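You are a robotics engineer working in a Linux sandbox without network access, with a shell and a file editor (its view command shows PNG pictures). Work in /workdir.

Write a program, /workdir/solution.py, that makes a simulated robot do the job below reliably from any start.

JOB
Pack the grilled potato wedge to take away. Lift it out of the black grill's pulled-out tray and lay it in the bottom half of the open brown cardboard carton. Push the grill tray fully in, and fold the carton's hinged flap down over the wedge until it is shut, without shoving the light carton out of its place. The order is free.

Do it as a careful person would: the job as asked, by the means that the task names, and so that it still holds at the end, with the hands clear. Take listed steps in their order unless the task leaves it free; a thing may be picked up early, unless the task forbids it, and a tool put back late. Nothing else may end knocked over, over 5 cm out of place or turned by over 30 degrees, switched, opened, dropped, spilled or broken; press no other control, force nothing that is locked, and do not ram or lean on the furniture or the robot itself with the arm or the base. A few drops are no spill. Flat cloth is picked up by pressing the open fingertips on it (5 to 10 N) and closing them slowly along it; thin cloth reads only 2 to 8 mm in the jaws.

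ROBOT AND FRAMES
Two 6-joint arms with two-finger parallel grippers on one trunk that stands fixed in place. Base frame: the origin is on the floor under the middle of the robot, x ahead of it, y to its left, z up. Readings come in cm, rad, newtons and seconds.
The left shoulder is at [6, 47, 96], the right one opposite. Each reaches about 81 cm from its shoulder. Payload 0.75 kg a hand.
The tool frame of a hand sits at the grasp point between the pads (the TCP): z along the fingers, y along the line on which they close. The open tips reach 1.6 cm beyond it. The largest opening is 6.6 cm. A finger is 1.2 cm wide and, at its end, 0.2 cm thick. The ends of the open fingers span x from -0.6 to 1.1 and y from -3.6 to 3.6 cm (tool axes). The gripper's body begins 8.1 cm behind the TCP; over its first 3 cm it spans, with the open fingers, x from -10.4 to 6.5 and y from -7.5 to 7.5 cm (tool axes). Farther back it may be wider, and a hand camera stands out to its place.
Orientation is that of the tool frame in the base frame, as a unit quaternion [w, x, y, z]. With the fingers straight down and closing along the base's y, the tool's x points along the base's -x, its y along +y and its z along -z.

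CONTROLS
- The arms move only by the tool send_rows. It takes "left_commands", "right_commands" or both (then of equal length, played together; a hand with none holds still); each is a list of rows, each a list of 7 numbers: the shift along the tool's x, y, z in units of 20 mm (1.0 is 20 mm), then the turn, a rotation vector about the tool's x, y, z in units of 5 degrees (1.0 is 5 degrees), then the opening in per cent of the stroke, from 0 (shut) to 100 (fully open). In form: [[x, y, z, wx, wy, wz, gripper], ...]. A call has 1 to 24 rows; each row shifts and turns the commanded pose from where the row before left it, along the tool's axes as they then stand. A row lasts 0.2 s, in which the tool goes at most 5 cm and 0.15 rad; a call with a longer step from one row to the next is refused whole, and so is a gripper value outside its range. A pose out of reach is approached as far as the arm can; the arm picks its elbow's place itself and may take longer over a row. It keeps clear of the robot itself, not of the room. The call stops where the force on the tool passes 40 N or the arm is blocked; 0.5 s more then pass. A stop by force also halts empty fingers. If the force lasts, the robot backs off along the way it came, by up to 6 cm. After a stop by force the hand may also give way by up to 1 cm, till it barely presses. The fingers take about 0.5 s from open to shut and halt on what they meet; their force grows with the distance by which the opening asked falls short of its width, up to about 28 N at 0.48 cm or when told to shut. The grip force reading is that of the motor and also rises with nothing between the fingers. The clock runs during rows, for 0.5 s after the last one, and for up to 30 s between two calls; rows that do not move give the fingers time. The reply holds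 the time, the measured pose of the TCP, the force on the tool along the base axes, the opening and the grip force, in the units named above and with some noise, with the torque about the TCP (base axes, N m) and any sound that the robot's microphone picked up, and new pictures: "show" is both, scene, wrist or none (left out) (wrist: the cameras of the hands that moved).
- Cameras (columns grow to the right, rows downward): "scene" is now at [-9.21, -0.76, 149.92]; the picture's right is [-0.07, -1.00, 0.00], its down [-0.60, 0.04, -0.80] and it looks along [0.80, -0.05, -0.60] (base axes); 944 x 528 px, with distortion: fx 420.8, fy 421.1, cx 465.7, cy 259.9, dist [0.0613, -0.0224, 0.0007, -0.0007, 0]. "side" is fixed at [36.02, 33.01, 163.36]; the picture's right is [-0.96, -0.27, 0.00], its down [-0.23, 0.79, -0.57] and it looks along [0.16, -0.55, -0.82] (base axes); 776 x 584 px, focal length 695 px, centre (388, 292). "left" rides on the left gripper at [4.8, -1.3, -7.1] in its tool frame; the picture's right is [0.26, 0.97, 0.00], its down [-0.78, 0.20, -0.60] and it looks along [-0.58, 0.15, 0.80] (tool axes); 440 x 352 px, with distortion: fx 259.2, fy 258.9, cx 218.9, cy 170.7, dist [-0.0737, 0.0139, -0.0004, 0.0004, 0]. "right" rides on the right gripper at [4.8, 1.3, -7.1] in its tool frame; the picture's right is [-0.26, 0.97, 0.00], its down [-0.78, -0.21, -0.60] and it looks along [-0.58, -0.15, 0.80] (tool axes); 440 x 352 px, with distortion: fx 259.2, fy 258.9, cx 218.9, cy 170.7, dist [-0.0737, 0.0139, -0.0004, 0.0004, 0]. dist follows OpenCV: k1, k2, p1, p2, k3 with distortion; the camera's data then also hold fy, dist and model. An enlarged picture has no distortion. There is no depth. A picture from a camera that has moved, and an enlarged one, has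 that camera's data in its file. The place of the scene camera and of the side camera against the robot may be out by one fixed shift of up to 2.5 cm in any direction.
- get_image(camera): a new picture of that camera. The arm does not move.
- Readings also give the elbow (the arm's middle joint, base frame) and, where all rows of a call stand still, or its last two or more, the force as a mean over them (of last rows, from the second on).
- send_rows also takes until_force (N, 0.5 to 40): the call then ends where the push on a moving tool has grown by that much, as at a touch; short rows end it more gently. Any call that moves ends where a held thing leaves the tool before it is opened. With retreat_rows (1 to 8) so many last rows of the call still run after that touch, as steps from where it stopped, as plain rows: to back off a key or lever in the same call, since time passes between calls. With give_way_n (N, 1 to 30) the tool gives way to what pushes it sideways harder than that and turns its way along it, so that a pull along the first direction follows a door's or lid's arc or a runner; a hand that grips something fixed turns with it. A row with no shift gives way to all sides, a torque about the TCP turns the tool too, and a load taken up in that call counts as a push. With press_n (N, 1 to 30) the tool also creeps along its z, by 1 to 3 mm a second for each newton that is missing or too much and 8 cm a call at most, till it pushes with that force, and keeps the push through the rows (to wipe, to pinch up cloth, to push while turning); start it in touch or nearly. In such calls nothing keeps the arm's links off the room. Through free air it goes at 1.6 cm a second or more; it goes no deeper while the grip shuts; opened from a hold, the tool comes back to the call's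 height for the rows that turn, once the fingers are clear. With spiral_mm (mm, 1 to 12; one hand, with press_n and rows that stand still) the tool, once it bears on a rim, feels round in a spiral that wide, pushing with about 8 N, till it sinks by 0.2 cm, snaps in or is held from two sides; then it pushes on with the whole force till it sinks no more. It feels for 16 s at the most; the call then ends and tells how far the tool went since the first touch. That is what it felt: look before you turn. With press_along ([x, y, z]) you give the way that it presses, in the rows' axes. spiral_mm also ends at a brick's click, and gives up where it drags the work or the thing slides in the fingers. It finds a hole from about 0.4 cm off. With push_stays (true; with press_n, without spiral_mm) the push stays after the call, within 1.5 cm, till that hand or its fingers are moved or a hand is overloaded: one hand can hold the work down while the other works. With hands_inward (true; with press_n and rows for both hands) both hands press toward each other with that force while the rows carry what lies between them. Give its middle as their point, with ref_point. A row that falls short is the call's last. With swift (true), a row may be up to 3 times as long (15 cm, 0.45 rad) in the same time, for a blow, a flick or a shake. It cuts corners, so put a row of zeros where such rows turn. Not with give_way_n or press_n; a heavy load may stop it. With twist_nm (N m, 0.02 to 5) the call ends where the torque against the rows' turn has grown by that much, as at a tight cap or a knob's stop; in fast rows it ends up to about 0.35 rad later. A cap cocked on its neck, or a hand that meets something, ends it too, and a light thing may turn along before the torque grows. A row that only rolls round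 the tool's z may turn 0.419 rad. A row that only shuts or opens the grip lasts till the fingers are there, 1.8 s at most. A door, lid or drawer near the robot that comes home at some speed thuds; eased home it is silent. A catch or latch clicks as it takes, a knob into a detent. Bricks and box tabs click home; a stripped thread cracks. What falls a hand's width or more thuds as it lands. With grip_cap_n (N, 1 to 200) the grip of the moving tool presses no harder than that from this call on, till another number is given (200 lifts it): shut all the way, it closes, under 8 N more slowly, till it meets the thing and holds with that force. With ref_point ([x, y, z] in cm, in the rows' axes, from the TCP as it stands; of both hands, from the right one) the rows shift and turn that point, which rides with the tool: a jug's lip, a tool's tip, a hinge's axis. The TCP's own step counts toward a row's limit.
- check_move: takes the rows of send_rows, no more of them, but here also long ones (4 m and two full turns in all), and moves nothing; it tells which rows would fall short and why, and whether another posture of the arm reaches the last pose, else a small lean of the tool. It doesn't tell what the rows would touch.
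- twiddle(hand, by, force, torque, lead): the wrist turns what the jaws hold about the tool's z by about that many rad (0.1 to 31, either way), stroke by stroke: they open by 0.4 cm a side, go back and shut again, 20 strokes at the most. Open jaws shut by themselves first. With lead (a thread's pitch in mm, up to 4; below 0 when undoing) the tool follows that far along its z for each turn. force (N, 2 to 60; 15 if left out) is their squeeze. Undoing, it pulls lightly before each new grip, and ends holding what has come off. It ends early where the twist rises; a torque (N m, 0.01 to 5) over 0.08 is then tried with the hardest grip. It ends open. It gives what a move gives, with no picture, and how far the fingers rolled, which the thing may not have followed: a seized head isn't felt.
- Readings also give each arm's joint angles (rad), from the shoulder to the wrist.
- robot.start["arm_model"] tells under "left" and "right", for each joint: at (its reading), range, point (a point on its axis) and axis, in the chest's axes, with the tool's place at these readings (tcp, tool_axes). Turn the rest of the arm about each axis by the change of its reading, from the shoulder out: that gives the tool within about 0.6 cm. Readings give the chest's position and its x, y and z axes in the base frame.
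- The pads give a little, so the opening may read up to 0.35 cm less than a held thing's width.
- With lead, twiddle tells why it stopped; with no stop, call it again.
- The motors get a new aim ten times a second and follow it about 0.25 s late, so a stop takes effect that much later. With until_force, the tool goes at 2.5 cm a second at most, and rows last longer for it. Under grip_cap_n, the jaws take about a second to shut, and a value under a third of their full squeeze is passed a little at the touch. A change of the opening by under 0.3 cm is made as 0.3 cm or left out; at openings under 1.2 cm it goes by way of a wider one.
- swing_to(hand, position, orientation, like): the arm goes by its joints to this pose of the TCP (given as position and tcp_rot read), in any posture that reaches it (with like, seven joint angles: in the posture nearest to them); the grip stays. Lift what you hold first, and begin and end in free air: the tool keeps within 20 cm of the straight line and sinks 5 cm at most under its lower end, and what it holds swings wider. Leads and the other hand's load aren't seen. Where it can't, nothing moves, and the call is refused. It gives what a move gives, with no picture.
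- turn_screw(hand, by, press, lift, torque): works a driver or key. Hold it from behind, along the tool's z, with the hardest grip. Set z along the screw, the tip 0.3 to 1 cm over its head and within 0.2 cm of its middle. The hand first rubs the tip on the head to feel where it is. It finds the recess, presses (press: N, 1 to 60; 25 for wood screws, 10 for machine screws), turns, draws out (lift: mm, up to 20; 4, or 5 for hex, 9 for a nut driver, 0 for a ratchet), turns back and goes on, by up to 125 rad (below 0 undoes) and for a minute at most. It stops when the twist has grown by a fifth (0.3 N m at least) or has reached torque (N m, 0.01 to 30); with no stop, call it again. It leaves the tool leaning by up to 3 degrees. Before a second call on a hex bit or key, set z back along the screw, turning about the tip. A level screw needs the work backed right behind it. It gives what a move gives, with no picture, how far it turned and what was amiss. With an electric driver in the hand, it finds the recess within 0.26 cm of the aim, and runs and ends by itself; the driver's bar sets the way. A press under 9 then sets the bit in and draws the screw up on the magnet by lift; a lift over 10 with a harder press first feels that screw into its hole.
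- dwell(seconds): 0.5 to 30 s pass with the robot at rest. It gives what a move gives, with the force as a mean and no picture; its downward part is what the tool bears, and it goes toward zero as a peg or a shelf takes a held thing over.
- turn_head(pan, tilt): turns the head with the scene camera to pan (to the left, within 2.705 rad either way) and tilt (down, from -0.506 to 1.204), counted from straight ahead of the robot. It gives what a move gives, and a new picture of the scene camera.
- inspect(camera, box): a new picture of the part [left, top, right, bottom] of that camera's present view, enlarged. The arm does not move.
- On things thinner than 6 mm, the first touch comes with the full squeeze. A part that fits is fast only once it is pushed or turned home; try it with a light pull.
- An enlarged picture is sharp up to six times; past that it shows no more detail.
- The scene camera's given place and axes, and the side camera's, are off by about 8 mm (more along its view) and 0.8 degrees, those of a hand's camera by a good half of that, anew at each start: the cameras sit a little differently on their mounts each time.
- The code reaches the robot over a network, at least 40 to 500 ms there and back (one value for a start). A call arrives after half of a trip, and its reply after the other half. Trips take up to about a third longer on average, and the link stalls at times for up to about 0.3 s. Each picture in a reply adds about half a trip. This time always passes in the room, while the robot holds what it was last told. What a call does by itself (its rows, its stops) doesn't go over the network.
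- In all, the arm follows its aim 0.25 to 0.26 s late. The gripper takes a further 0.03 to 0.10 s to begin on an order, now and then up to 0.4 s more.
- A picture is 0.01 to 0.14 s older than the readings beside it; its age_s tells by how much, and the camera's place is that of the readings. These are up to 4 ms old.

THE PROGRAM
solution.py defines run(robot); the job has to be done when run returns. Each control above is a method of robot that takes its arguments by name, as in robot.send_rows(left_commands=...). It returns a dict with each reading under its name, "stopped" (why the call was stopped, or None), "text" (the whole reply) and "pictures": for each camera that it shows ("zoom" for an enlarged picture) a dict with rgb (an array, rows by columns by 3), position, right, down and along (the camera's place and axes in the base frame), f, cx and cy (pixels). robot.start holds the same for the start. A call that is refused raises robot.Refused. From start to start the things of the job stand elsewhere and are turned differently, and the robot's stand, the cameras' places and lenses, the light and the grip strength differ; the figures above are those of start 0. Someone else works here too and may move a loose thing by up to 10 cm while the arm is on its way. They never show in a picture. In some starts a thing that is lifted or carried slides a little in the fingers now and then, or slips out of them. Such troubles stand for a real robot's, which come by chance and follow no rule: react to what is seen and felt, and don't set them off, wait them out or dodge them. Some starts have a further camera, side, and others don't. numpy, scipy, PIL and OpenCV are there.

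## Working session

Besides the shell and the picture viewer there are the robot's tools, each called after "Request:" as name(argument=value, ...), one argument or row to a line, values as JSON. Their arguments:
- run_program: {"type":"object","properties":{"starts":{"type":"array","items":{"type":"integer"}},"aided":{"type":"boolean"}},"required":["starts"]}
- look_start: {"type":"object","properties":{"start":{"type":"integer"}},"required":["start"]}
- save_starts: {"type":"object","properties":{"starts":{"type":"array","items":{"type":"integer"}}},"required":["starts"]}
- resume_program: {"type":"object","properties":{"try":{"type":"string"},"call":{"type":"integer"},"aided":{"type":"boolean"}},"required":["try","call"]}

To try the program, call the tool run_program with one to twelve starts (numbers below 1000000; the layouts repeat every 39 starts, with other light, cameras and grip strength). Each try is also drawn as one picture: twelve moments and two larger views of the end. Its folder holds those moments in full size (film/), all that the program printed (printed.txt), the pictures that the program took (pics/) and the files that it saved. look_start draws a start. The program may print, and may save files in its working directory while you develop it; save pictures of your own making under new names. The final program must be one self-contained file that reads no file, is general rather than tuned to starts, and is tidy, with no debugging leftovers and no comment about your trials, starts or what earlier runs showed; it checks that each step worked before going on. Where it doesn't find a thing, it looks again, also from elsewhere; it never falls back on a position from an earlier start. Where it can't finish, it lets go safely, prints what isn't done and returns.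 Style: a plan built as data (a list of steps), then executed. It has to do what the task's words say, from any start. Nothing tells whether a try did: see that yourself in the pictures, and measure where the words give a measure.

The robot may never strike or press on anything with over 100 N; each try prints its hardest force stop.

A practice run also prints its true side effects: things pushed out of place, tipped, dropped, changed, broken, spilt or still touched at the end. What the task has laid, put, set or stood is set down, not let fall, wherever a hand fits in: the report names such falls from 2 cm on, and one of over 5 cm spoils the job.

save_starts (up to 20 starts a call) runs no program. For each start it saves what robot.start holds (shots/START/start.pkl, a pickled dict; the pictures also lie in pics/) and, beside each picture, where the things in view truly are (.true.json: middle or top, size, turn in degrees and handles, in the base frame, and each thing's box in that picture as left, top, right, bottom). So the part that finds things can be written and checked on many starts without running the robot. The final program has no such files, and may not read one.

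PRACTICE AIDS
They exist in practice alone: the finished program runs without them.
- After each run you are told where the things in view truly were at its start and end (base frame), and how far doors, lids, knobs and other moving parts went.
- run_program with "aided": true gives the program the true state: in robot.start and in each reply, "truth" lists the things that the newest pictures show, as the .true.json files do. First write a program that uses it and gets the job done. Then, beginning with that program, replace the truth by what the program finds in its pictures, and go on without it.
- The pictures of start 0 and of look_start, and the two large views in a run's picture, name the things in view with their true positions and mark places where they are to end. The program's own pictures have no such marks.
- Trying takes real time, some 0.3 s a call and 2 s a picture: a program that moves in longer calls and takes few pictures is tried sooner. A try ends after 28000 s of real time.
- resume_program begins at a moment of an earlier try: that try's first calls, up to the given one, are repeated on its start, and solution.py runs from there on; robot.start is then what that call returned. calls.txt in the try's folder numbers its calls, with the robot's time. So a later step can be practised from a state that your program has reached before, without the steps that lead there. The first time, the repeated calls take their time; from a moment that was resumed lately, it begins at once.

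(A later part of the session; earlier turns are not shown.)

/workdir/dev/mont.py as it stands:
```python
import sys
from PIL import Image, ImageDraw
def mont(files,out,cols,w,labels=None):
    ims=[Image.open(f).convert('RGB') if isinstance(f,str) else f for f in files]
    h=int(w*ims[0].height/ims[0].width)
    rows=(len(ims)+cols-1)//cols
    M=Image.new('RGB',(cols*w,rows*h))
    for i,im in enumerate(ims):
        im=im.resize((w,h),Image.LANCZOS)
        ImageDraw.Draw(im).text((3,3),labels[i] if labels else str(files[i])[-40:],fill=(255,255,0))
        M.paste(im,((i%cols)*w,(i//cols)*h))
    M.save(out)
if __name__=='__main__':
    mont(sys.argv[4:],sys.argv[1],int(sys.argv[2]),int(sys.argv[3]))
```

Request:
run_program(
  starts=[279,282,284,296,301,304,306,277,309,307,287,276],
)

```text
start 279: the program ran to its end; ended at 216 s after 134 calls; force stops 0; side effects: none; picture: runs/064_start279/film.png
truly, at the start (base frame, cm): potato wedge middle [38.4, -37.9, 82.7], turned -61.0 degrees; burger box top [34.0, -3.9, 80.2], turned -179.0 degrees; grill tray middle [40.2, -35.2, 82.2], slid to 17.0 (shut 0.0, open 19.0); burger box lid middle [34.2, -15.2, 89.0], turned to 110.2 degrees (shut 0.0, open 165.0); mince toast middle [43.0, 77.0, 97.8], turned -20.0 degrees; glass plate middle [43.0, 77.0, 96.7], turned -90.0 degrees; party grill middle [61.5, -34.0, 84.6], turned -86.0 degrees; baking tray middle [53.5, 77.5, 96.2], turned 0.0 degrees; tongs middle [62.2, 77.9, 97.5], turned -20.0 degrees; white cheese piece middle [38.0, 20.0, 81.5], turned -90.0 degrees; food box middle [62.8, 78.5, 98.9], turned 0.0 degrees; olive tongs middle [66.6, 20.4, 90.7], turned -85.0 degrees; tongs arm middle [64.2, 79.5, 97.4], turned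 to -0.0 degrees (shut 0.0, open 15.0); olive tongs arm middle [64.7, 18.5, 88.8], turned to -0.0 degrees (shut 0.0, open 7.0)
truly, at the end (base frame, cm): potato wedge middle [34.6, -3.8, 81.1], turned -30.0 degrees; burger box top [34.2, -3.6, 80.2], turned -179.0 degrees; grill tray middle [57.2, -34.1, 82.2], slid to 0.0 (shut 0.0, open 19.0); burger box lid middle [34.2, -3.5, 86.2], turned to -0.0 degrees (shut 0.0, open 165.0); white cheese piece middle [38.0, 20.0, 81.5], turned -90.0 degrees; capers jar middle [54.8, 77.0, 136.4], turned 10.0 degrees; baking tray middle [53.5, 77.5, 96.2], turned 0.0 degrees; party grill middle [61.5, -34.0, 84.6], turned -86.0 degrees; roast peppers jar middle [62.2, 74.0, 136.6], turned -20.0 degrees
truly, parts that move: grill tray slides from 0 (shut) to 190 (open) mm: 170 at the start, -0 to 170 on the way, 0 at the end; burger box lid turns from 0 (shut) to 165 (open) degrees: 110.2 at the start, -0 to 110.3 on the way, -0 at the end; tongs arm turns from 0 (shut) to 15 (open) degrees: -0 at the start, -0 to -0 on the way, -0 at the end; olive tongs arm turns from 0 (shut) to 7 (open) degrees: -0 at the start, -0 to -0 on the way, -0 at the end; grill switch turns from -26 (shut) to 26 (open) degrees: -26 at the start, -26 to -26 on the way, -26 at the end; waffle iron lid turns from 0 (shut) to 84 (open) degrees: -0 at the start, -0 to -0 on the way, -0 at the end
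Done: the wedge is in the carton, the tray is in and the flap is shut.

start 282: the program ran to its end; ended at 245 s after 177 calls; force stops 0; side effects: none; picture: runs/064_start282/film.png
truly, at the start (base frame, cm): potato wedge middle [43.3, -26.5, 82.7], turned 167.0 degrees; burger box top [35.4, 6.9, 80.2], turned 145.0 degrees; grill tray middle [35.2, -35.2, 82.2], slid to 17.0 (shut 0.0, open 19.0); burger box lid middle [29.0, -2.4, 89.0], turned to 110.2 degrees (shut 0.0, open 165.0); burger box middle [35.4, 6.9, 81.8], turned 145.0 degrees; party grill middle [56.5, -34.0, 84.6], turned -86.0 degrees; white cheese piece middle [33.0, 20.0, 81.5], turned -90.0 degrees; pail lid middle [60.8, 13.4, 95.9], turned -90.0 degrees; waffle iron lid middle [58.2, -3.5, 86.5], turned to -0.0 degrees (shut 0.0, open 84.0); olive tongs arm middle [59.7, 18.5, 88.8], turned to -0.0 degrees (shut 0.0, open 7.0); waffle iron middle [57.8, -3.5, 83.0], turned -90.0 degrees; olive tongs middle [61.6, 20.4, 90.7], turned -85.0 degrees; olives pail middle [61.0, 16.8, 87.5], turned -28.0 degrees
truly, at the end (base frame, cm): potato wedge middle [34.7, 8.7, 81.1], turned -104.0 degrees; burger box top [35.9, 7.1, 80.2], turned 145.0 degrees; grill tray middle [52.2, -34.1, 82.2], slid to 0.0 (shut 0.0, open 19.0); burger box lid middle [36.0, 7.2, 86.2], turned to -0.0 degrees (shut 0.0, open 165.0); baking tray middle [48.5, 77.5, 96.2], turned 0.0 degrees; party grill middle [56.5, -34.0, 84.6], turned -86.0 degrees; white cheese piece middle [33.0, 20.0, 81.5], turned -90.0 degrees; olive tongs middle [61.6, 20.4, 90.7], turned -85.0 degrees; tongs middle [57.2, 77.9, 97.5], turned -20.0 degrees
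truly, parts that move: grill tray slides from 0 (shut) to 190 (open) mm: 170 at the start, -0 to 190 on the way, 0 at the end; burger box lid turns from 0 (shut) to 165 (open) degrees: 110.2 at the start, -0 to 111.3 on the way, -0 at the end; waffle iron lid turns from 0 (shut) to 84 (open) degrees: -0 at the start, -0 to -0 on the way, -0 at the end; olive tongs arm turns from 0 (shut) to 7 (open) degrees: -0 at the start, -0 to -0 on the way, -0 at the end
Done: the wedge is in the carton, the tray is in and the flap is shut.

start 284: the program ran to its end; ended at 179 s after 129 calls; force stops 0; side effects: none; picture: runs/064_start284/film.png
truly, at the start (base frame, cm): potato wedge middle [37.5, -22.9, 82.7], turned -127.0 degrees; burger box top [40.1, 4.3, 80.2], turned 161.0 degrees; grill tray middle [40.2, -35.2, 82.2], slid to 17.0 (shut 0.0, open 19.0); burger box lid middle [36.4, -6.4, 89.0], turned to 110.2 degrees (shut 0.0, open 165.0); burger box middle [40.1, 4.3, 81.8], turned 161.0 degrees; white cheese piece middle [38.0, 20.0, 81.5], turned -90.0 degrees; pail lid middle [65.8, 13.4, 95.9], turned -90.0 degrees; waffle iron lid middle [63.2, -3.5, 86.5], turned to -0.0 degrees (shut 0.0, open 84.0); party grill middle [61.5, -34.0, 84.6], turned -86.0 degrees; waffle iron middle [62.8, -3.5, 83.0], turned -90.0 degrees; olive tongs arm middle [64.7, 18.5, 88.8], turned to -0.0 degrees (shut 0.0, open 7.0); olives pail middle [66.0, 16.8, 87.5], turned -28.0 degrees
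truly, at the end (base frame, cm): potato wedge middle [39.1, 6.6, 81.1], turned -149.0 degrees; burger box top [40.2, 4.4, 80.2], turned 161.0 degrees; grill tray middle [57.2, -34.1, 82.2], slid to 0.0 (shut 0.0, open 19.0); burger box lid middle [40.2, 4.5, 86.2], turned to -0.0 degrees (shut 0.0, open 165.0); mince toast middle [43.0, 77.0, 97.8], turned -20.0 degrees; glass plate middle [43.0, 77.0, 96.7], turned -90.0 degrees; white cheese piece middle [38.0, 20.0, 81.5], turned -90.0 degrees; baking tray middle [53.5, 77.5, 96.2], turned 0.0 degrees
truly, parts that move: grill tray slides from 0 (shut) to 190 (open) mm: 170 at the start, -0 to 170.5 on the way, 0 at the end; burger box lid turns from 0 (shut) to 165 (open) degrees: 110.2 at the start, -0 to 110.7 on the way, -0 at the end; waffle iron lid turns from 0 (shut) to 84 (open) degrees: -0 at the start, -0 to -0 on the way, -0 at the end; olive tongs arm turns from 0 (shut) to 7 (open) degrees: -0 at the start, -0 to -0 on the way, -0 at the end; grill switch turns from -26 (shut) to 26 (open) degrees: -26 at the start, -26 to -26 on the way, -26 at the end
lay the wedge in the carton: the right arm was stopped: stopped in row 21 (right hand): the held thing left the tool; the commanded pose is now the measured one
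free the hands: the right arm was stopped: stopped in row 1 (right hand): the held thing left the tool; the commanded pose is now the measured one
Done: the wedge is in the carton, the tray is in and the flap is shut.

start 296: the program ran to its end; ended at 198 s after 129 calls; force stops 0; side effects: none; picture: runs/064_start296/film.png
truly, at the start (base frame, cm): potato wedge middle [44.0, -34.3, 82.7], turned 154.0 degrees; burger box top [40.3, 1.8, 80.2], turned 125.0 degrees; grill tray middle [40.2, -35.2, 82.2], slid to 17.0 (shut 0.0, open 19.0); burger box lid middle [31.1, -4.7, 89.0], turned to 110.2 degrees (shut 0.0, open 165.0); burger box middle [40.3, 1.8, 81.8], turned 125.0 degrees; white cheese piece middle [38.0, 20.0, 81.5], turned -90.0 degrees; party grill middle [61.5, -34.0, 84.6], turned -86.0 degrees; pail lid middle [65.8, 13.4, 95.9], turned -90.0 degrees; waffle iron lid middle [63.2, -3.5, 86.5], turned to -0.0 degrees (shut 0.0, open 84.0); waffle iron middle [62.8, -3.5, 83.0], turned -90.0 degrees; olive tongs arm middle [64.7, 18.5, 88.8], turned to -0.0 degrees (shut 0.0, open 7.0)
truly, at the end (base frame, cm): potato wedge middle [41.1, 2.9, 81.1], turned 134.0 degrees; burger box top [40.2, 1.7, 80.2], turned 125.0 degrees; grill tray middle [57.2, -34.0, 82.2], slid to 0.0 (shut 0.0, open 19.0); burger box lid middle [40.2, 1.7, 86.2], turned to -0.0 degrees (shut 0.0, open 165.0); mince toast middle [43.0, 77.0, 97.8], turned -20.0 degrees; glass plate middle [43.0, 77.0, 96.7], turned -90.0 degrees; white cheese piece middle [38.0, 20.0, 81.5], turned -90.0 degrees; baking tray middle [53.5, 77.5, 96.2], turned 0.0 degrees; party grill middle [61.5, -34.0, 84.6], turned -86.0 degrees; grill switch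 middle [67.0, -54.7, 84.5], turned to -26.0 degrees (shut -26.0, open 26.0); roast peppers jar middle [62.2, 74.0, 136.6], turned -20.0 degrees
truly, parts that move: grill tray slides from 0 (shut) to 190 (open) mm: 170 at the start, -0 to 170 on the way, 0 at the end; burger box lid turns from 0 (shut) to 165 (open) degrees: 110.2 at the start, -0 to 111 on the way, -0 at the end; waffle iron lid turns from 0 (shut) to 84 (open) degrees: -0 at the start, -0 to -0 on the way, -0 at the end; olive tongs arm turns from 0 (shut) to 7 (open) degrees: -0 at the start, -0 to -0 on the way, -0 at the end; grill switch turns from -26 (shut) to 26 (open) degrees: -26 at the start, -26 to -26 on the way, -26 at the end
Done: the wedge is in the carton, the tray is in and the flap is shut.

start 301: the program ran to its end; ended at 176 s after 132 calls; force stops 0; side effects: none; picture: runs/064_start301/film.png
truly, at the start (base frame, cm): potato wedge middle [44.8, -33.4, 82.7], turned -52.0 degrees; burger box top [41.6, -8.1, 80.2], turned -162.0 degrees; grill tray middle [45.2, -35.2, 82.2], slid to 17.0 (shut 0.0, open 19.0); burger box lid middle [45.1, -18.8, 89.0], turned to 110.2 degrees (shut 0.0, open 165.0); mince toast middle [48.0, 77.0, 97.8], turned -20.0 degrees; glass plate middle [48.0, 77.0, 96.7], turned -90.0 degrees; baking tray middle [58.5, 77.5, 96.2], turned 0.0 degrees; white cheese piece middle [43.0, 20.0, 81.5], turned -90.0 degrees; tongs middle [67.2, 77.9, 97.5], turned -20.0 degrees; party grill middle [66.5, -34.0, 84.6], turned -86.0 degrees; food box middle [67.8, 78.5, 98.9], turned 0.0 degrees
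truly, at the end (base frame, cm): potato wedge middle [42.2, -8.5, 81.1], turned 12.0 degrees; burger box top [41.7, -7.8, 80.2], turned -162.0 degrees; grill tray middle [62.2, -34.1, 82.2], slid to 0.0 (shut 0.0, open 19.0); burger box lid middle [41.7, -7.8, 86.2], turned to -0.0 degrees (shut 0.0, open 165.0); mince toast middle [48.0, 77.0, 97.8], turned -20.0 degrees; glass plate middle [48.0, 77.0, 96.7], turned -90.0 degrees; white cheese piece middle [43.0, 20.0, 81.5], turned -90.0 degrees
truly, parts that move: grill tray slides from 0 (shut) to 190 (open) mm: 170 at the start, -0 to 170.3 on the way, 0 at the end; burger box lid turns from 0 (shut) to 165 (open) degrees: 110.2 at the start, -0 to 110.6 on the way, -0 at the end; waffle iron lid turns from 0 (shut) to 84 (open) degrees: -0 at the start, -0 to -0 on the way, -0 at the end; olive tongs arm turns from 0 (shut) to 7 (open) degrees: -0 at the start, -0 to -0 on the way, -0 at the end
Done: the wedge is in the carton, the tray is in and the flap is shut.

start 304: the program ran to its end; ended at 196 s after 132 calls; force stops 0; side effects: none; picture: runs/064_start304/film.png
truly, at the start (base frame, cm): potato wedge middle [39.6, -34.8, 82.7], turned -126.0 degrees; burger box top [38.2, 6.5, 80.2], turned 155.0 degrees; grill tray middle [40.2, -35.2, 82.2], slid to 17.0 (shut 0.0, open 19.0); burger box lid middle [33.4, -3.7, 89.0], turned to 110.2 degrees (shut 0.0, open 165.0); burger box middle [38.2, 6.5, 81.8], turned 155.0 degrees; white cheese piece middle [38.0, 20.0, 81.5], turned -90.0 degrees; party grill middle [61.5, -34.0, 84.6], turned -86.0 degrees; pail lid middle [65.8, 13.4, 95.9], turned -90.0 degrees; waffle iron lid middle [63.2, -3.5, 86.5],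 turned to -0.0 degrees (shut 0.0, open 84.0); waffle iron middle [62.8, -3.5, 83.0], turned -90.0 degrees; olive tongs arm middle [64.7, 18.5, 88.8], turned to -0.0 degrees (shut 0.0, open 7.0); olives pail middle [66.0, 16.8, 87.5], turned -28.0 degrees
truly, at the end (base frame, cm): potato wedge middle [38.2, 6.5, 81.1], turned -118.0 degrees; burger box top [38.7, 6.6, 80.2], turned 154.0 degrees; grill tray middle [57.2, -34.0, 82.2], slid to 0.0 (shut 0.0, open 19.0); burger box lid middle [38.7, 6.7, 86.2], turned to -0.0 degrees (shut 0.0, open 165.0); mince toast middle [43.0, 77.0, 97.8], turned -20.0 degrees; glass plate middle [43.0, 77.0, 96.7], turned -90.0 degrees; white cheese piece middle [38.0, 20.0, 81.5], turned -90.0 degrees; baking tray middle [53.5, 77.5, 96.2], turned 0.0 degrees; roast peppers jar middle [62.2, 74.0, 136.6], turned -20.0 degrees
truly, parts that move: grill tray slides from 0 (shut) to 190 (open) mm: 170 at the start, 0 to 170 on the way, 0 at the end; burger box lid turns from 0 (shut) to 165 (open) degrees: 110.2 at the start, -0 to 110.9 on the way, -0 at the end; waffle iron lid turns from 0 (shut) to 84 (open) degrees: -0 at the start, -0 to -0 on the way, -0 at the end; olive tongs arm turns from 0 (shut) to 7 (open) degrees: -0 at the start, -0 to -0 on the way, -0 at the end
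Done: the wedge is in the carton, the tray is in and the flap is shut.

start 306: the program ran to its end; ended at 192 s after 125 calls; force stops 0; side effects: none; picture: runs/064_start306/film.png
truly, at the start (base frame, cm): potato wedge middle [34.1, -30.1, 82.7], turned 88.0 degrees; burger box top [33.7, 5.2, 80.2], turned 160.0 degrees; grill tray middle [40.2, -35.2, 82.2], slid to 17.0 (shut 0.0, open 19.0); burger box lid middle [29.8, -5.4, 89.0], turned to 110.2 degrees (shut 0.0, open 165.0); burger box middle [33.7, 5.2, 81.8], turned 160.0 degrees; white cheese piece middle [38.0, 20.0, 81.5], turned -90.0 degrees; waffle iron lid middle [63.2, -3.5, 86.5], turned to -0.0 degrees (shut 0.0, open 84.0); pail lid middle [65.8, 13.4, 95.9], turned -90.0 degrees; waffle iron middle [62.8, -3.5, 83.0], turned -90.0 degrees; olive tongs arm middle [64.7, 18.5, 88.8], turned to -0.0 degrees (shut 0.0, open 7.0)
truly, at the end (base frame, cm): potato wedge middle [34.0, 5.1, 81.1], turned 89.0 degrees; burger box top [33.4, 5.2, 80.2], turned 160.0 degrees; grill tray middle [57.2, -34.1, 82.2], slid to 0.0 (shut 0.0, open 19.0); burger box lid middle [33.4, 5.3, 86.2], turned to -0.0 degrees (shut 0.0, open 165.0); mince toast middle [43.0, 77.0, 97.8], turned -20.0 degrees; glass plate middle [43.0, 77.0, 96.7], turned -90.0 degrees; white cheese piece middle [38.0, 20.0, 81.5], turned -90.0 degrees; baking tray middle [53.5, 77.5, 96.2], turned 0.0 degrees; roast peppers jar middle [62.2, 74.0, 136.6], turned -20.0 degrees
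truly, parts that move: grill tray slides from 0 (shut) to 190 (open) mm: 170 at the start, -0 to 170 on the way, 0 at the end; burger box lid turns from 0 (shut) to 165 (open) degrees: 110.2 at the start, -0 to 111.2 on the way, -0 at the end; waffle iron lid turns from 0 (shut) to 84 (open) degrees: -0 at the start, -0 to -0 on the way, -0 at the end; olive tongs arm turns from 0 (shut) to 7 (open) degrees: -0 at the start, -0 to -0 on the way, -0 at the end; grill switch turns from -26 (shut) to 26 (open) degrees: -26 at the start, -26 to -26 on the way, -26 at the end
Done: the wedge is in the carton, the tray is in and the flap is shut.

start 277: the program ran to its end; ended at 198 s after 128 calls; force stops 0; side effects: none; picture: runs/064_start277/film.png
truly, at the start (base frame, cm): potato wedge middle [39.0, -41.0, 82.7], turned -26.0 degrees; burger box top [36.3, -3.4, 80.2], turned 122.0 degrees; grill tray middle [35.2, -40.2, 82.2], slid to 17.0 (shut 0.0, open 19.0); burger box lid middle [26.8, -9.4, 89.0], turned to 110.2 degrees (shut 0.0, open 165.0); mince toast middle [38.0, 72.0, 97.8], turned -20.0 degrees; glass plate middle [38.0, 72.0, 96.7], turned -90.0 degrees; baking tray middle [48.5, 72.5, 96.2], turned 0.0 degrees; tongs middle [57.1, 72.9, 97.5], turned -20.0 degrees; food box middle [57.8, 73.5, 98.9], turned 0.0 degrees; tongs arm middle [59.1, 74.6, 97.4], turned to -0.0 degrees (shut 0.0, open 15.0); white cheese piece middle [33.0, 15.0, 81.5], turned -90.0 degrees; pail handle middle [27.4, 71.5, 75.2], turned to -0.0 degrees (shut 0.0, open 234.0); olive tongs middle [61.6, 15.4, 90.7], turned -85.0 degrees; pail lid middle [25.0, 78.0, 81.7], turned 80.0 degrees; olive tongs arm middle [59.7, 13.5, 88.8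], turned to -0.0 degrees (shut 0.0, open 7.0); pail lid middle [60.8, 8.4, 95.9], turned -90.0 degrees
truly, at the end (base frame, cm): potato wedge middle [35.9, -4.2, 81.1], turned -29.0 degrees; burger box top [36.8, -2.9, 80.2], turned 122.0 degrees; grill tray middle [52.2, -39.0, 82.2], slid to 0.0 (shut 0.0, open 19.0); burger box lid middle [36.8, -2.8, 86.2], turned to -0.0 degrees (shut 0.0, open 165.0); mince toast middle [38.0, 72.0, 97.8], turned -20.0 degrees; glass plate middle [38.0, 72.0, 96.7], turned -90.0 degrees; baking tray middle [48.5, 72.5, 96.2], turned 0.0 degrees; roast peppers jar middle [57.2, 69.0, 136.6], turned -20.0 degrees; party grill middle [56.5, -39.0, 84.6], turned -86.0 degrees; tongs middle [57.1, 72.9, 97.5], turned -20.0 degrees; food box middle [57.8, 73.5, 98.9], turned 0.0 degrees; tongs arm middle [59.1, 74.6, 97.4], turned to -0.0 degrees (shut 0.0, open 15.0)
truly, parts that move: grill tray slides from 0 (shut) to 190 (open) mm: 170 at the start, -0 to 170 on the way, 0 at the end; burger box lid turns from 0 (shut) to 165 (open) degrees: 110.2 at the start, -0 to 111.3 on the way, -0 at the end; tongs arm turns from 0 (shut) to 15 (open) degrees: -0 at the start, -0 to -0 on the way, -0 at the end; pail handle turns from 0 (shut) to 234 (open) degrees: -0 at the start, -0 to -0 on the way, -0 at the end; olive tongs arm turns from 0 (shut) to 7 (open) degrees: -0 at the start, -0 to -0 on the way, -0 at the end; grill switch turns from -26 (shut) to 26 (open) degrees: -26 at the start, -26 to -26 on the way, -26 at the end; waffle iron lid turns from 0 (shut) to 84 (open) degrees: -0 at the start, -0 to -0 on the way, -0 at the end
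Done: the wedge is in the carton, the tray is in and the flap is shut.

start 309: the program ran to its end; ended at 173 s after 131 calls; force stops 0; side effects: none; picture: runs/064_start309/film.png
truly, at the start (base frame, cm): potato wedge middle [36.6, -39.1, 82.7], turned -94.0 degrees; burger box top [33.9, -1.2, 80.2], turned 122.0 degrees; grill tray middle [40.2, -35.2, 82.2], slid to 17.0 (shut 0.0, open 19.0); burger box lid middle [24.4, -7.2, 89.0], turned to 110.2 degrees (shut 0.0, open 165.0); mince toast middle [43.0, 77.0, 97.8], turned -20.0 degrees; glass plate middle [43.0, 77.0, 96.7], turned -90.0 degrees; baking tray middle [53.5, 77.5, 96.2], turned 0.0 degrees; party grill middle [61.5, -34.0, 84.6], turned -86.0 degrees; tongs middle [62.2, 77.9, 97.5], turned -20.0 degrees; white cheese piece middle [38.0, 20.0, 81.5], turned -90.0 degrees; food box middle [62.8, 78.5, 98.9], turned 0.0 degrees; olive tongs middle [66.6, 20.4, 90.7], turned -85.0 degrees; tongs arm middle [64.2, 79.5, 97.4], turned to -0.0 degrees (shut 0.0, open 15.0); olive tongs arm middle [64.7, 18.5, 88.8], turned to -0.0 degrees (shut 0.0, open 7.0)
truly, at the end (base frame, cm): potato wedge middle [34.3, -1.1, 81.1], turned -104.0 degrees; burger box top [34.4, -1.4, 80.2], turned 122.0 degrees; grill tray middle [57.2, -34.1, 82.2], slid to 0.0 (shut 0.0, open 19.0); burger box lid middle [34.4, -1.4, 86.2], turned to -0.0 degrees (shut 0.0, open 165.0); white cheese piece middle [38.0, 20.0, 81.5], turned -90.0 degrees; baking tray middle [53.5, 77.5, 96.2], turned 0.0 degrees; party grill middle [61.5, -34.0, 84.6], turned -86.0 degrees; grill switch middle [66.9, -54.7, 84.5], turned to -26.0 degrees (shut -26.0, open 26.0)
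truly, parts that move: grill tray slides from 0 (shut) to 190 (open) mm: 170 at the start, -0 to 170.9 on the way, 0 at the end; burger box lid turns from 0 (shut) to 165 (open) degrees: 110.2 at the start, -0 to 110.7 on the way, -0 at the end; tongs arm turns from 0 (shut) to 15 (open) degrees: -0 at the start, -0 to -0 on the way, -0 at the end; olive tongs arm turns from 0 (shut) to 7 (open) degrees: -0 at the start, -0 to -0 on the way, -0 at the end; grill switch turns from -26 (shut) to 26 (open) degrees: -26 at the start, -26 to -26 on the way, -26 at the end; waffle iron lid turns from 0 (shut) to 84 (open) degrees: -0 at the start, -0 to -0 on the way, -0 at the end
Done: the wedge is in the carton, the tray is in and the flap is shut.

start 307: the program ran to its end; ended at 192 s after 139 calls; force stops 0; side effects: none; picture: runs/064_start307/film.png
truly, at the start (base frame, cm): potato wedge middle [45.3, -21.4, 82.7], turned -103.0 degrees; burger box top [44.1, 4.7, 80.2], turned -29.0 degrees; grill tray middle [50.2, -35.2, 82.2], slid to 17.0 (shut 0.0, open 19.0); burger box lid middle [49.6, 14.5, 89.0], turned to 110.3 degrees (shut 0.0, open 165.0); burger box middle [44.1, 4.7, 81.8], turned -29.0 degrees; white cheese piece middle [48.0, 20.0, 81.5], turned -90.0 degrees; party grill middle [71.5, -34.0, 84.6], turned -86.0 degrees
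truly, at the end (base frame, cm): potato wedge middle [44.4, 4.7, 81.1], turned -131.0 degrees; burger box top [44.2, 4.4, 80.2], turned -29.0 degrees; grill tray middle [67.2, -34.0, 82.2], slid to 0.0 (shut 0.0, open 19.0); burger box lid middle [44.2, 4.4, 86.2], turned to -0.0 degrees (shut 0.0, open 165.0); mince toast middle [53.0, 77.0, 97.8], turned -20.0 degrees; glass plate middle [53.0, 77.0, 96.7], turned -90.0 degrees; white cheese piece middle [48.0, 20.0, 81.5], turned -90.0 degrees
truly, parts that move: grill tray slides from 0 (shut) to 190 (open) mm: 170 at the start, -0 to 170.9 on the way, 0 at the end; burger box lid turns from 0 (shut) to 165 (open) degrees: 110.3 at the start, -0 to 111.2 on the way, -0 at the end; waffle iron lid turns from 0 (shut) to 84 (open) degrees: -0 at the start, -0 to -0 on the way, -0 at the end; olive tongs arm turns from 0 (shut) to 7 (open) degrees: -0 at the start, -0 to -0 on the way, -0 at the end
Done: the wedge is in the carton, the tray is in and the flap is shut.

start 287: the program ran to its end; ended at 242 s after 166 calls; force stops 0; side effects: none; picture: runs/064_start287/film.png
truly, at the start (base frame, cm): potato wedge middle [47.7, -21.6, 82.7], turned 15.0 degrees; burger box top [36.8, -2.1, 80.2], turned -118.0 degrees; grill tray middle [40.2, -35.2, 82.2], slid to 17.0 (shut 0.0, open 19.0); burger box lid middle [46.7, -7.4, 89.0], turned to 110.2 degrees (shut 0.0, open 165.0); mince toast middle [43.0, 77.0, 97.8], turned -20.0 degrees; glass plate middle [43.0, 77.0, 96.7], turned -90.0 degrees; party grill middle [61.5, -34.0, 84.6], turned -86.0 degrees; baking tray middle [53.5, 77.5, 96.2], turned 0.0 degrees; tongs middle [62.2, 77.9, 97.5], turned -20.0 degrees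; white cheese piece middle [38.0, 20.0, 81.5], turned -90.0 degrees; food box middle [62.8, 78.5, 98.9], turned 0.0 degrees; olive tongs middle [66.6, 20.4, 90.7], turned -85.0 degrees; tongs arm middle [64.2, 79.5, 97.4], turned to -0.0 degrees (shut 0.0, open 15.0); olive tongs arm middle [64.7, 18.5, 88.8], turned to -0.0 degrees (shut 0.0, open 7.0)
truly, at the end (base frame, cm): potato wedge middle [37.6, -2.3, 81.1], turned 33.0 degrees; burger box top [36.8, -1.6, 80.2], turned -119.0 degrees; grill tray middle [57.2, -34.1, 82.2], slid to 0.0 (shut 0.0, open 19.0); burger box lid middle [36.7, -1.6, 86.2], turned to -0.0 degrees (shut 0.0, open 165.0); mince toast middle [43.0, 77.0, 97.8], turned -20.0 degrees; glass plate middle [43.0, 77.0, 96.7], turned -90.0 degrees; white cheese piece middle [38.0, 20.0, 81.5], turned -90.0 degrees; capers jar middle [54.8, 77.0, 136.4], turned 10.0 degrees; baking tray middle [53.5, 77.5, 96.2], turned 0.0 degrees; roast peppers jar middle [62.2, 74.0, 136.6], turned -20.0 degrees
truly, parts that move: grill tray slides from 0 (shut) to 190 (open) mm: 170 at the start, -0 to 190 on the way, 0 at the end; burger box lid turns from 0 (shut) to 165 (open) degrees: 110.2 at the start, -0 to 111.6 on the way, -0 at the end; tongs arm turns from 0 (shut) to 15 (open) degrees: -0 at the start, -0 to -0 on the way, -0 at the end; olive tongs arm turns from 0 (shut) to 7 (open) degrees: -0 at the start, -0 to -0 on the way, -0 at the end; grill switch turns from -26 (shut) to 26 (open) degrees: -26 at the start, -26 to -26 on the way, -26 at the end; waffle iron lid turns from 0 (shut) to 84 (open) degrees: -0 at the start, -0 to -0 on the way, -0 at the end
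Done: the wedge is in the carton, the tray is in and the flap is shut.

start 276: the program ran to its end; ended at 202 s after 131 calls; force stops 0; side effects: none; picture: runs/064_start276/film.png
truly, at the start (base frame, cm): potato wedge middle [35.9, -35.5, 82.7], turned 28.0 degrees; burger box top [31.7, 5.8, 80.2], turned 14.0 degrees; grill tray middle [35.2, -35.2, 82.2], slid to 17.0 (shut 0.0, open 19.0); burger box lid middle [29.0, 16.8, 89.0], turned to 110.2 degrees (shut 0.0, open 165.0); burger box middle [31.7, 5.8, 81.8], turned 14.0 degrees; party grill middle [56.5, -34.0, 84.6], turned -86.0 degrees; pail lid middle [60.8, 13.4, 95.9], turned -90.0 degrees; waffle iron lid middle [58.2, -3.5, 86.5], turned to -0.0 degrees (shut 0.0, open 84.0); olive tongs arm middle [59.7, 18.5, 88.8], turned to -0.0 degrees (shut 0.0, open 7.0); waffle iron middle [57.8, -3.5, 83.0], turned -90.0 degrees; olive tongs middle [61.6, 20.4, 90.7], turned -85.0 degrees; olives pail middle [61.0, 16.8, 87.5], turned -28.0 degrees
truly, at the end (base frame, cm): potato wedge middle [31.6, 5.5, 81.1], turned 164.0 degrees; burger box top [31.8, 4.8, 80.2], turned 14.0 degrees; grill tray middle [52.2, -34.0, 82.2], slid to 0.0 (shut 0.0, open 19.0); burger box lid middle [31.8, 4.7, 86.2], turned to -0.0 degrees (shut 0.0, open 165.0); mince toast middle [38.0, 77.0, 97.8], turned -20.0 degrees; glass plate middle [38.0, 77.0, 96.7], turned -90.0 degrees; baking tray middle [48.5, 77.5, 96.2], turned 0.0 degrees; party grill middle [56.5, -34.0, 84.6], turned -86.0 degrees; white cheese piece middle [33.0, 20.0, 81.5], turned -90.0 degrees; olive tongs middle [61.6, 20.4, 90.7], turned -85.0 degrees; tongs middle [57.1, 77.9, 97.5], turned -20.0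 degrees; olive tongs arm middle [59.7, 18.5, 88.8], turned to -0.0 degrees (shut 0.0, open 7.0); pail lid middle [60.8, 13.4, 95.9], turned -90.0 degrees
truly, parts that move: grill tray slides from 0 (shut) to 190 (open) mm: 170 at the start, -0 to 170 on the way, 0 at the end; burger box lid turns from 0 (shut) to 165 (open) degrees: 110.2 at the start, -0 to 111.9 on the way, -0 at the end; waffle iron lid turns from 0 (shut) to 84 (open) degrees: -0 at the start, -0 to -0 on the way, -0 at the end; olive tongs arm turns from 0 (shut) to 7 (open) degrees: -0 at the start, -0 to -0 on the way, -0 at the end
Done: the wedge is in the carton, the tray is in and the flap is shut.
```

```bash
cd /workdir; ls runs/064_start284/pics | grep png | tr '\n' ' '; python3 - <<'EOF'
import sys,glob;sys.path.insert(0,'dev')
from mont import mont
fs=sorted(glob.glob('runs/064_start284/pics/*.png'))
fs=[f for f in fs if 50<int(f.split('/')[-1][:3])<90][:9]
mont(fs,'/tmp/a.png',3,480)
EOF
```

```text
000_left.png 000_right.png 000_scene.png 000_side.png 003_right.png 007_left.png 008_scene.png 009_zoom.png 010_scene.png 011_zoom.png 017_zoom.png 018_right.png 019_zoom.png 020_right.png 021_zoom.png 023_zoom.png 027_right.png 033_right.png 037_right.png 052_zoom.png 059_zoom.png 060_right.png 061_zoom.png 062_zoom.png 063_zoom.png 069_right.png 118_scene.png 119_zoom.png 120_zoom.png 128_zoom.png 151_zoom.png 152_scene.png 153_zoom.png 
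```

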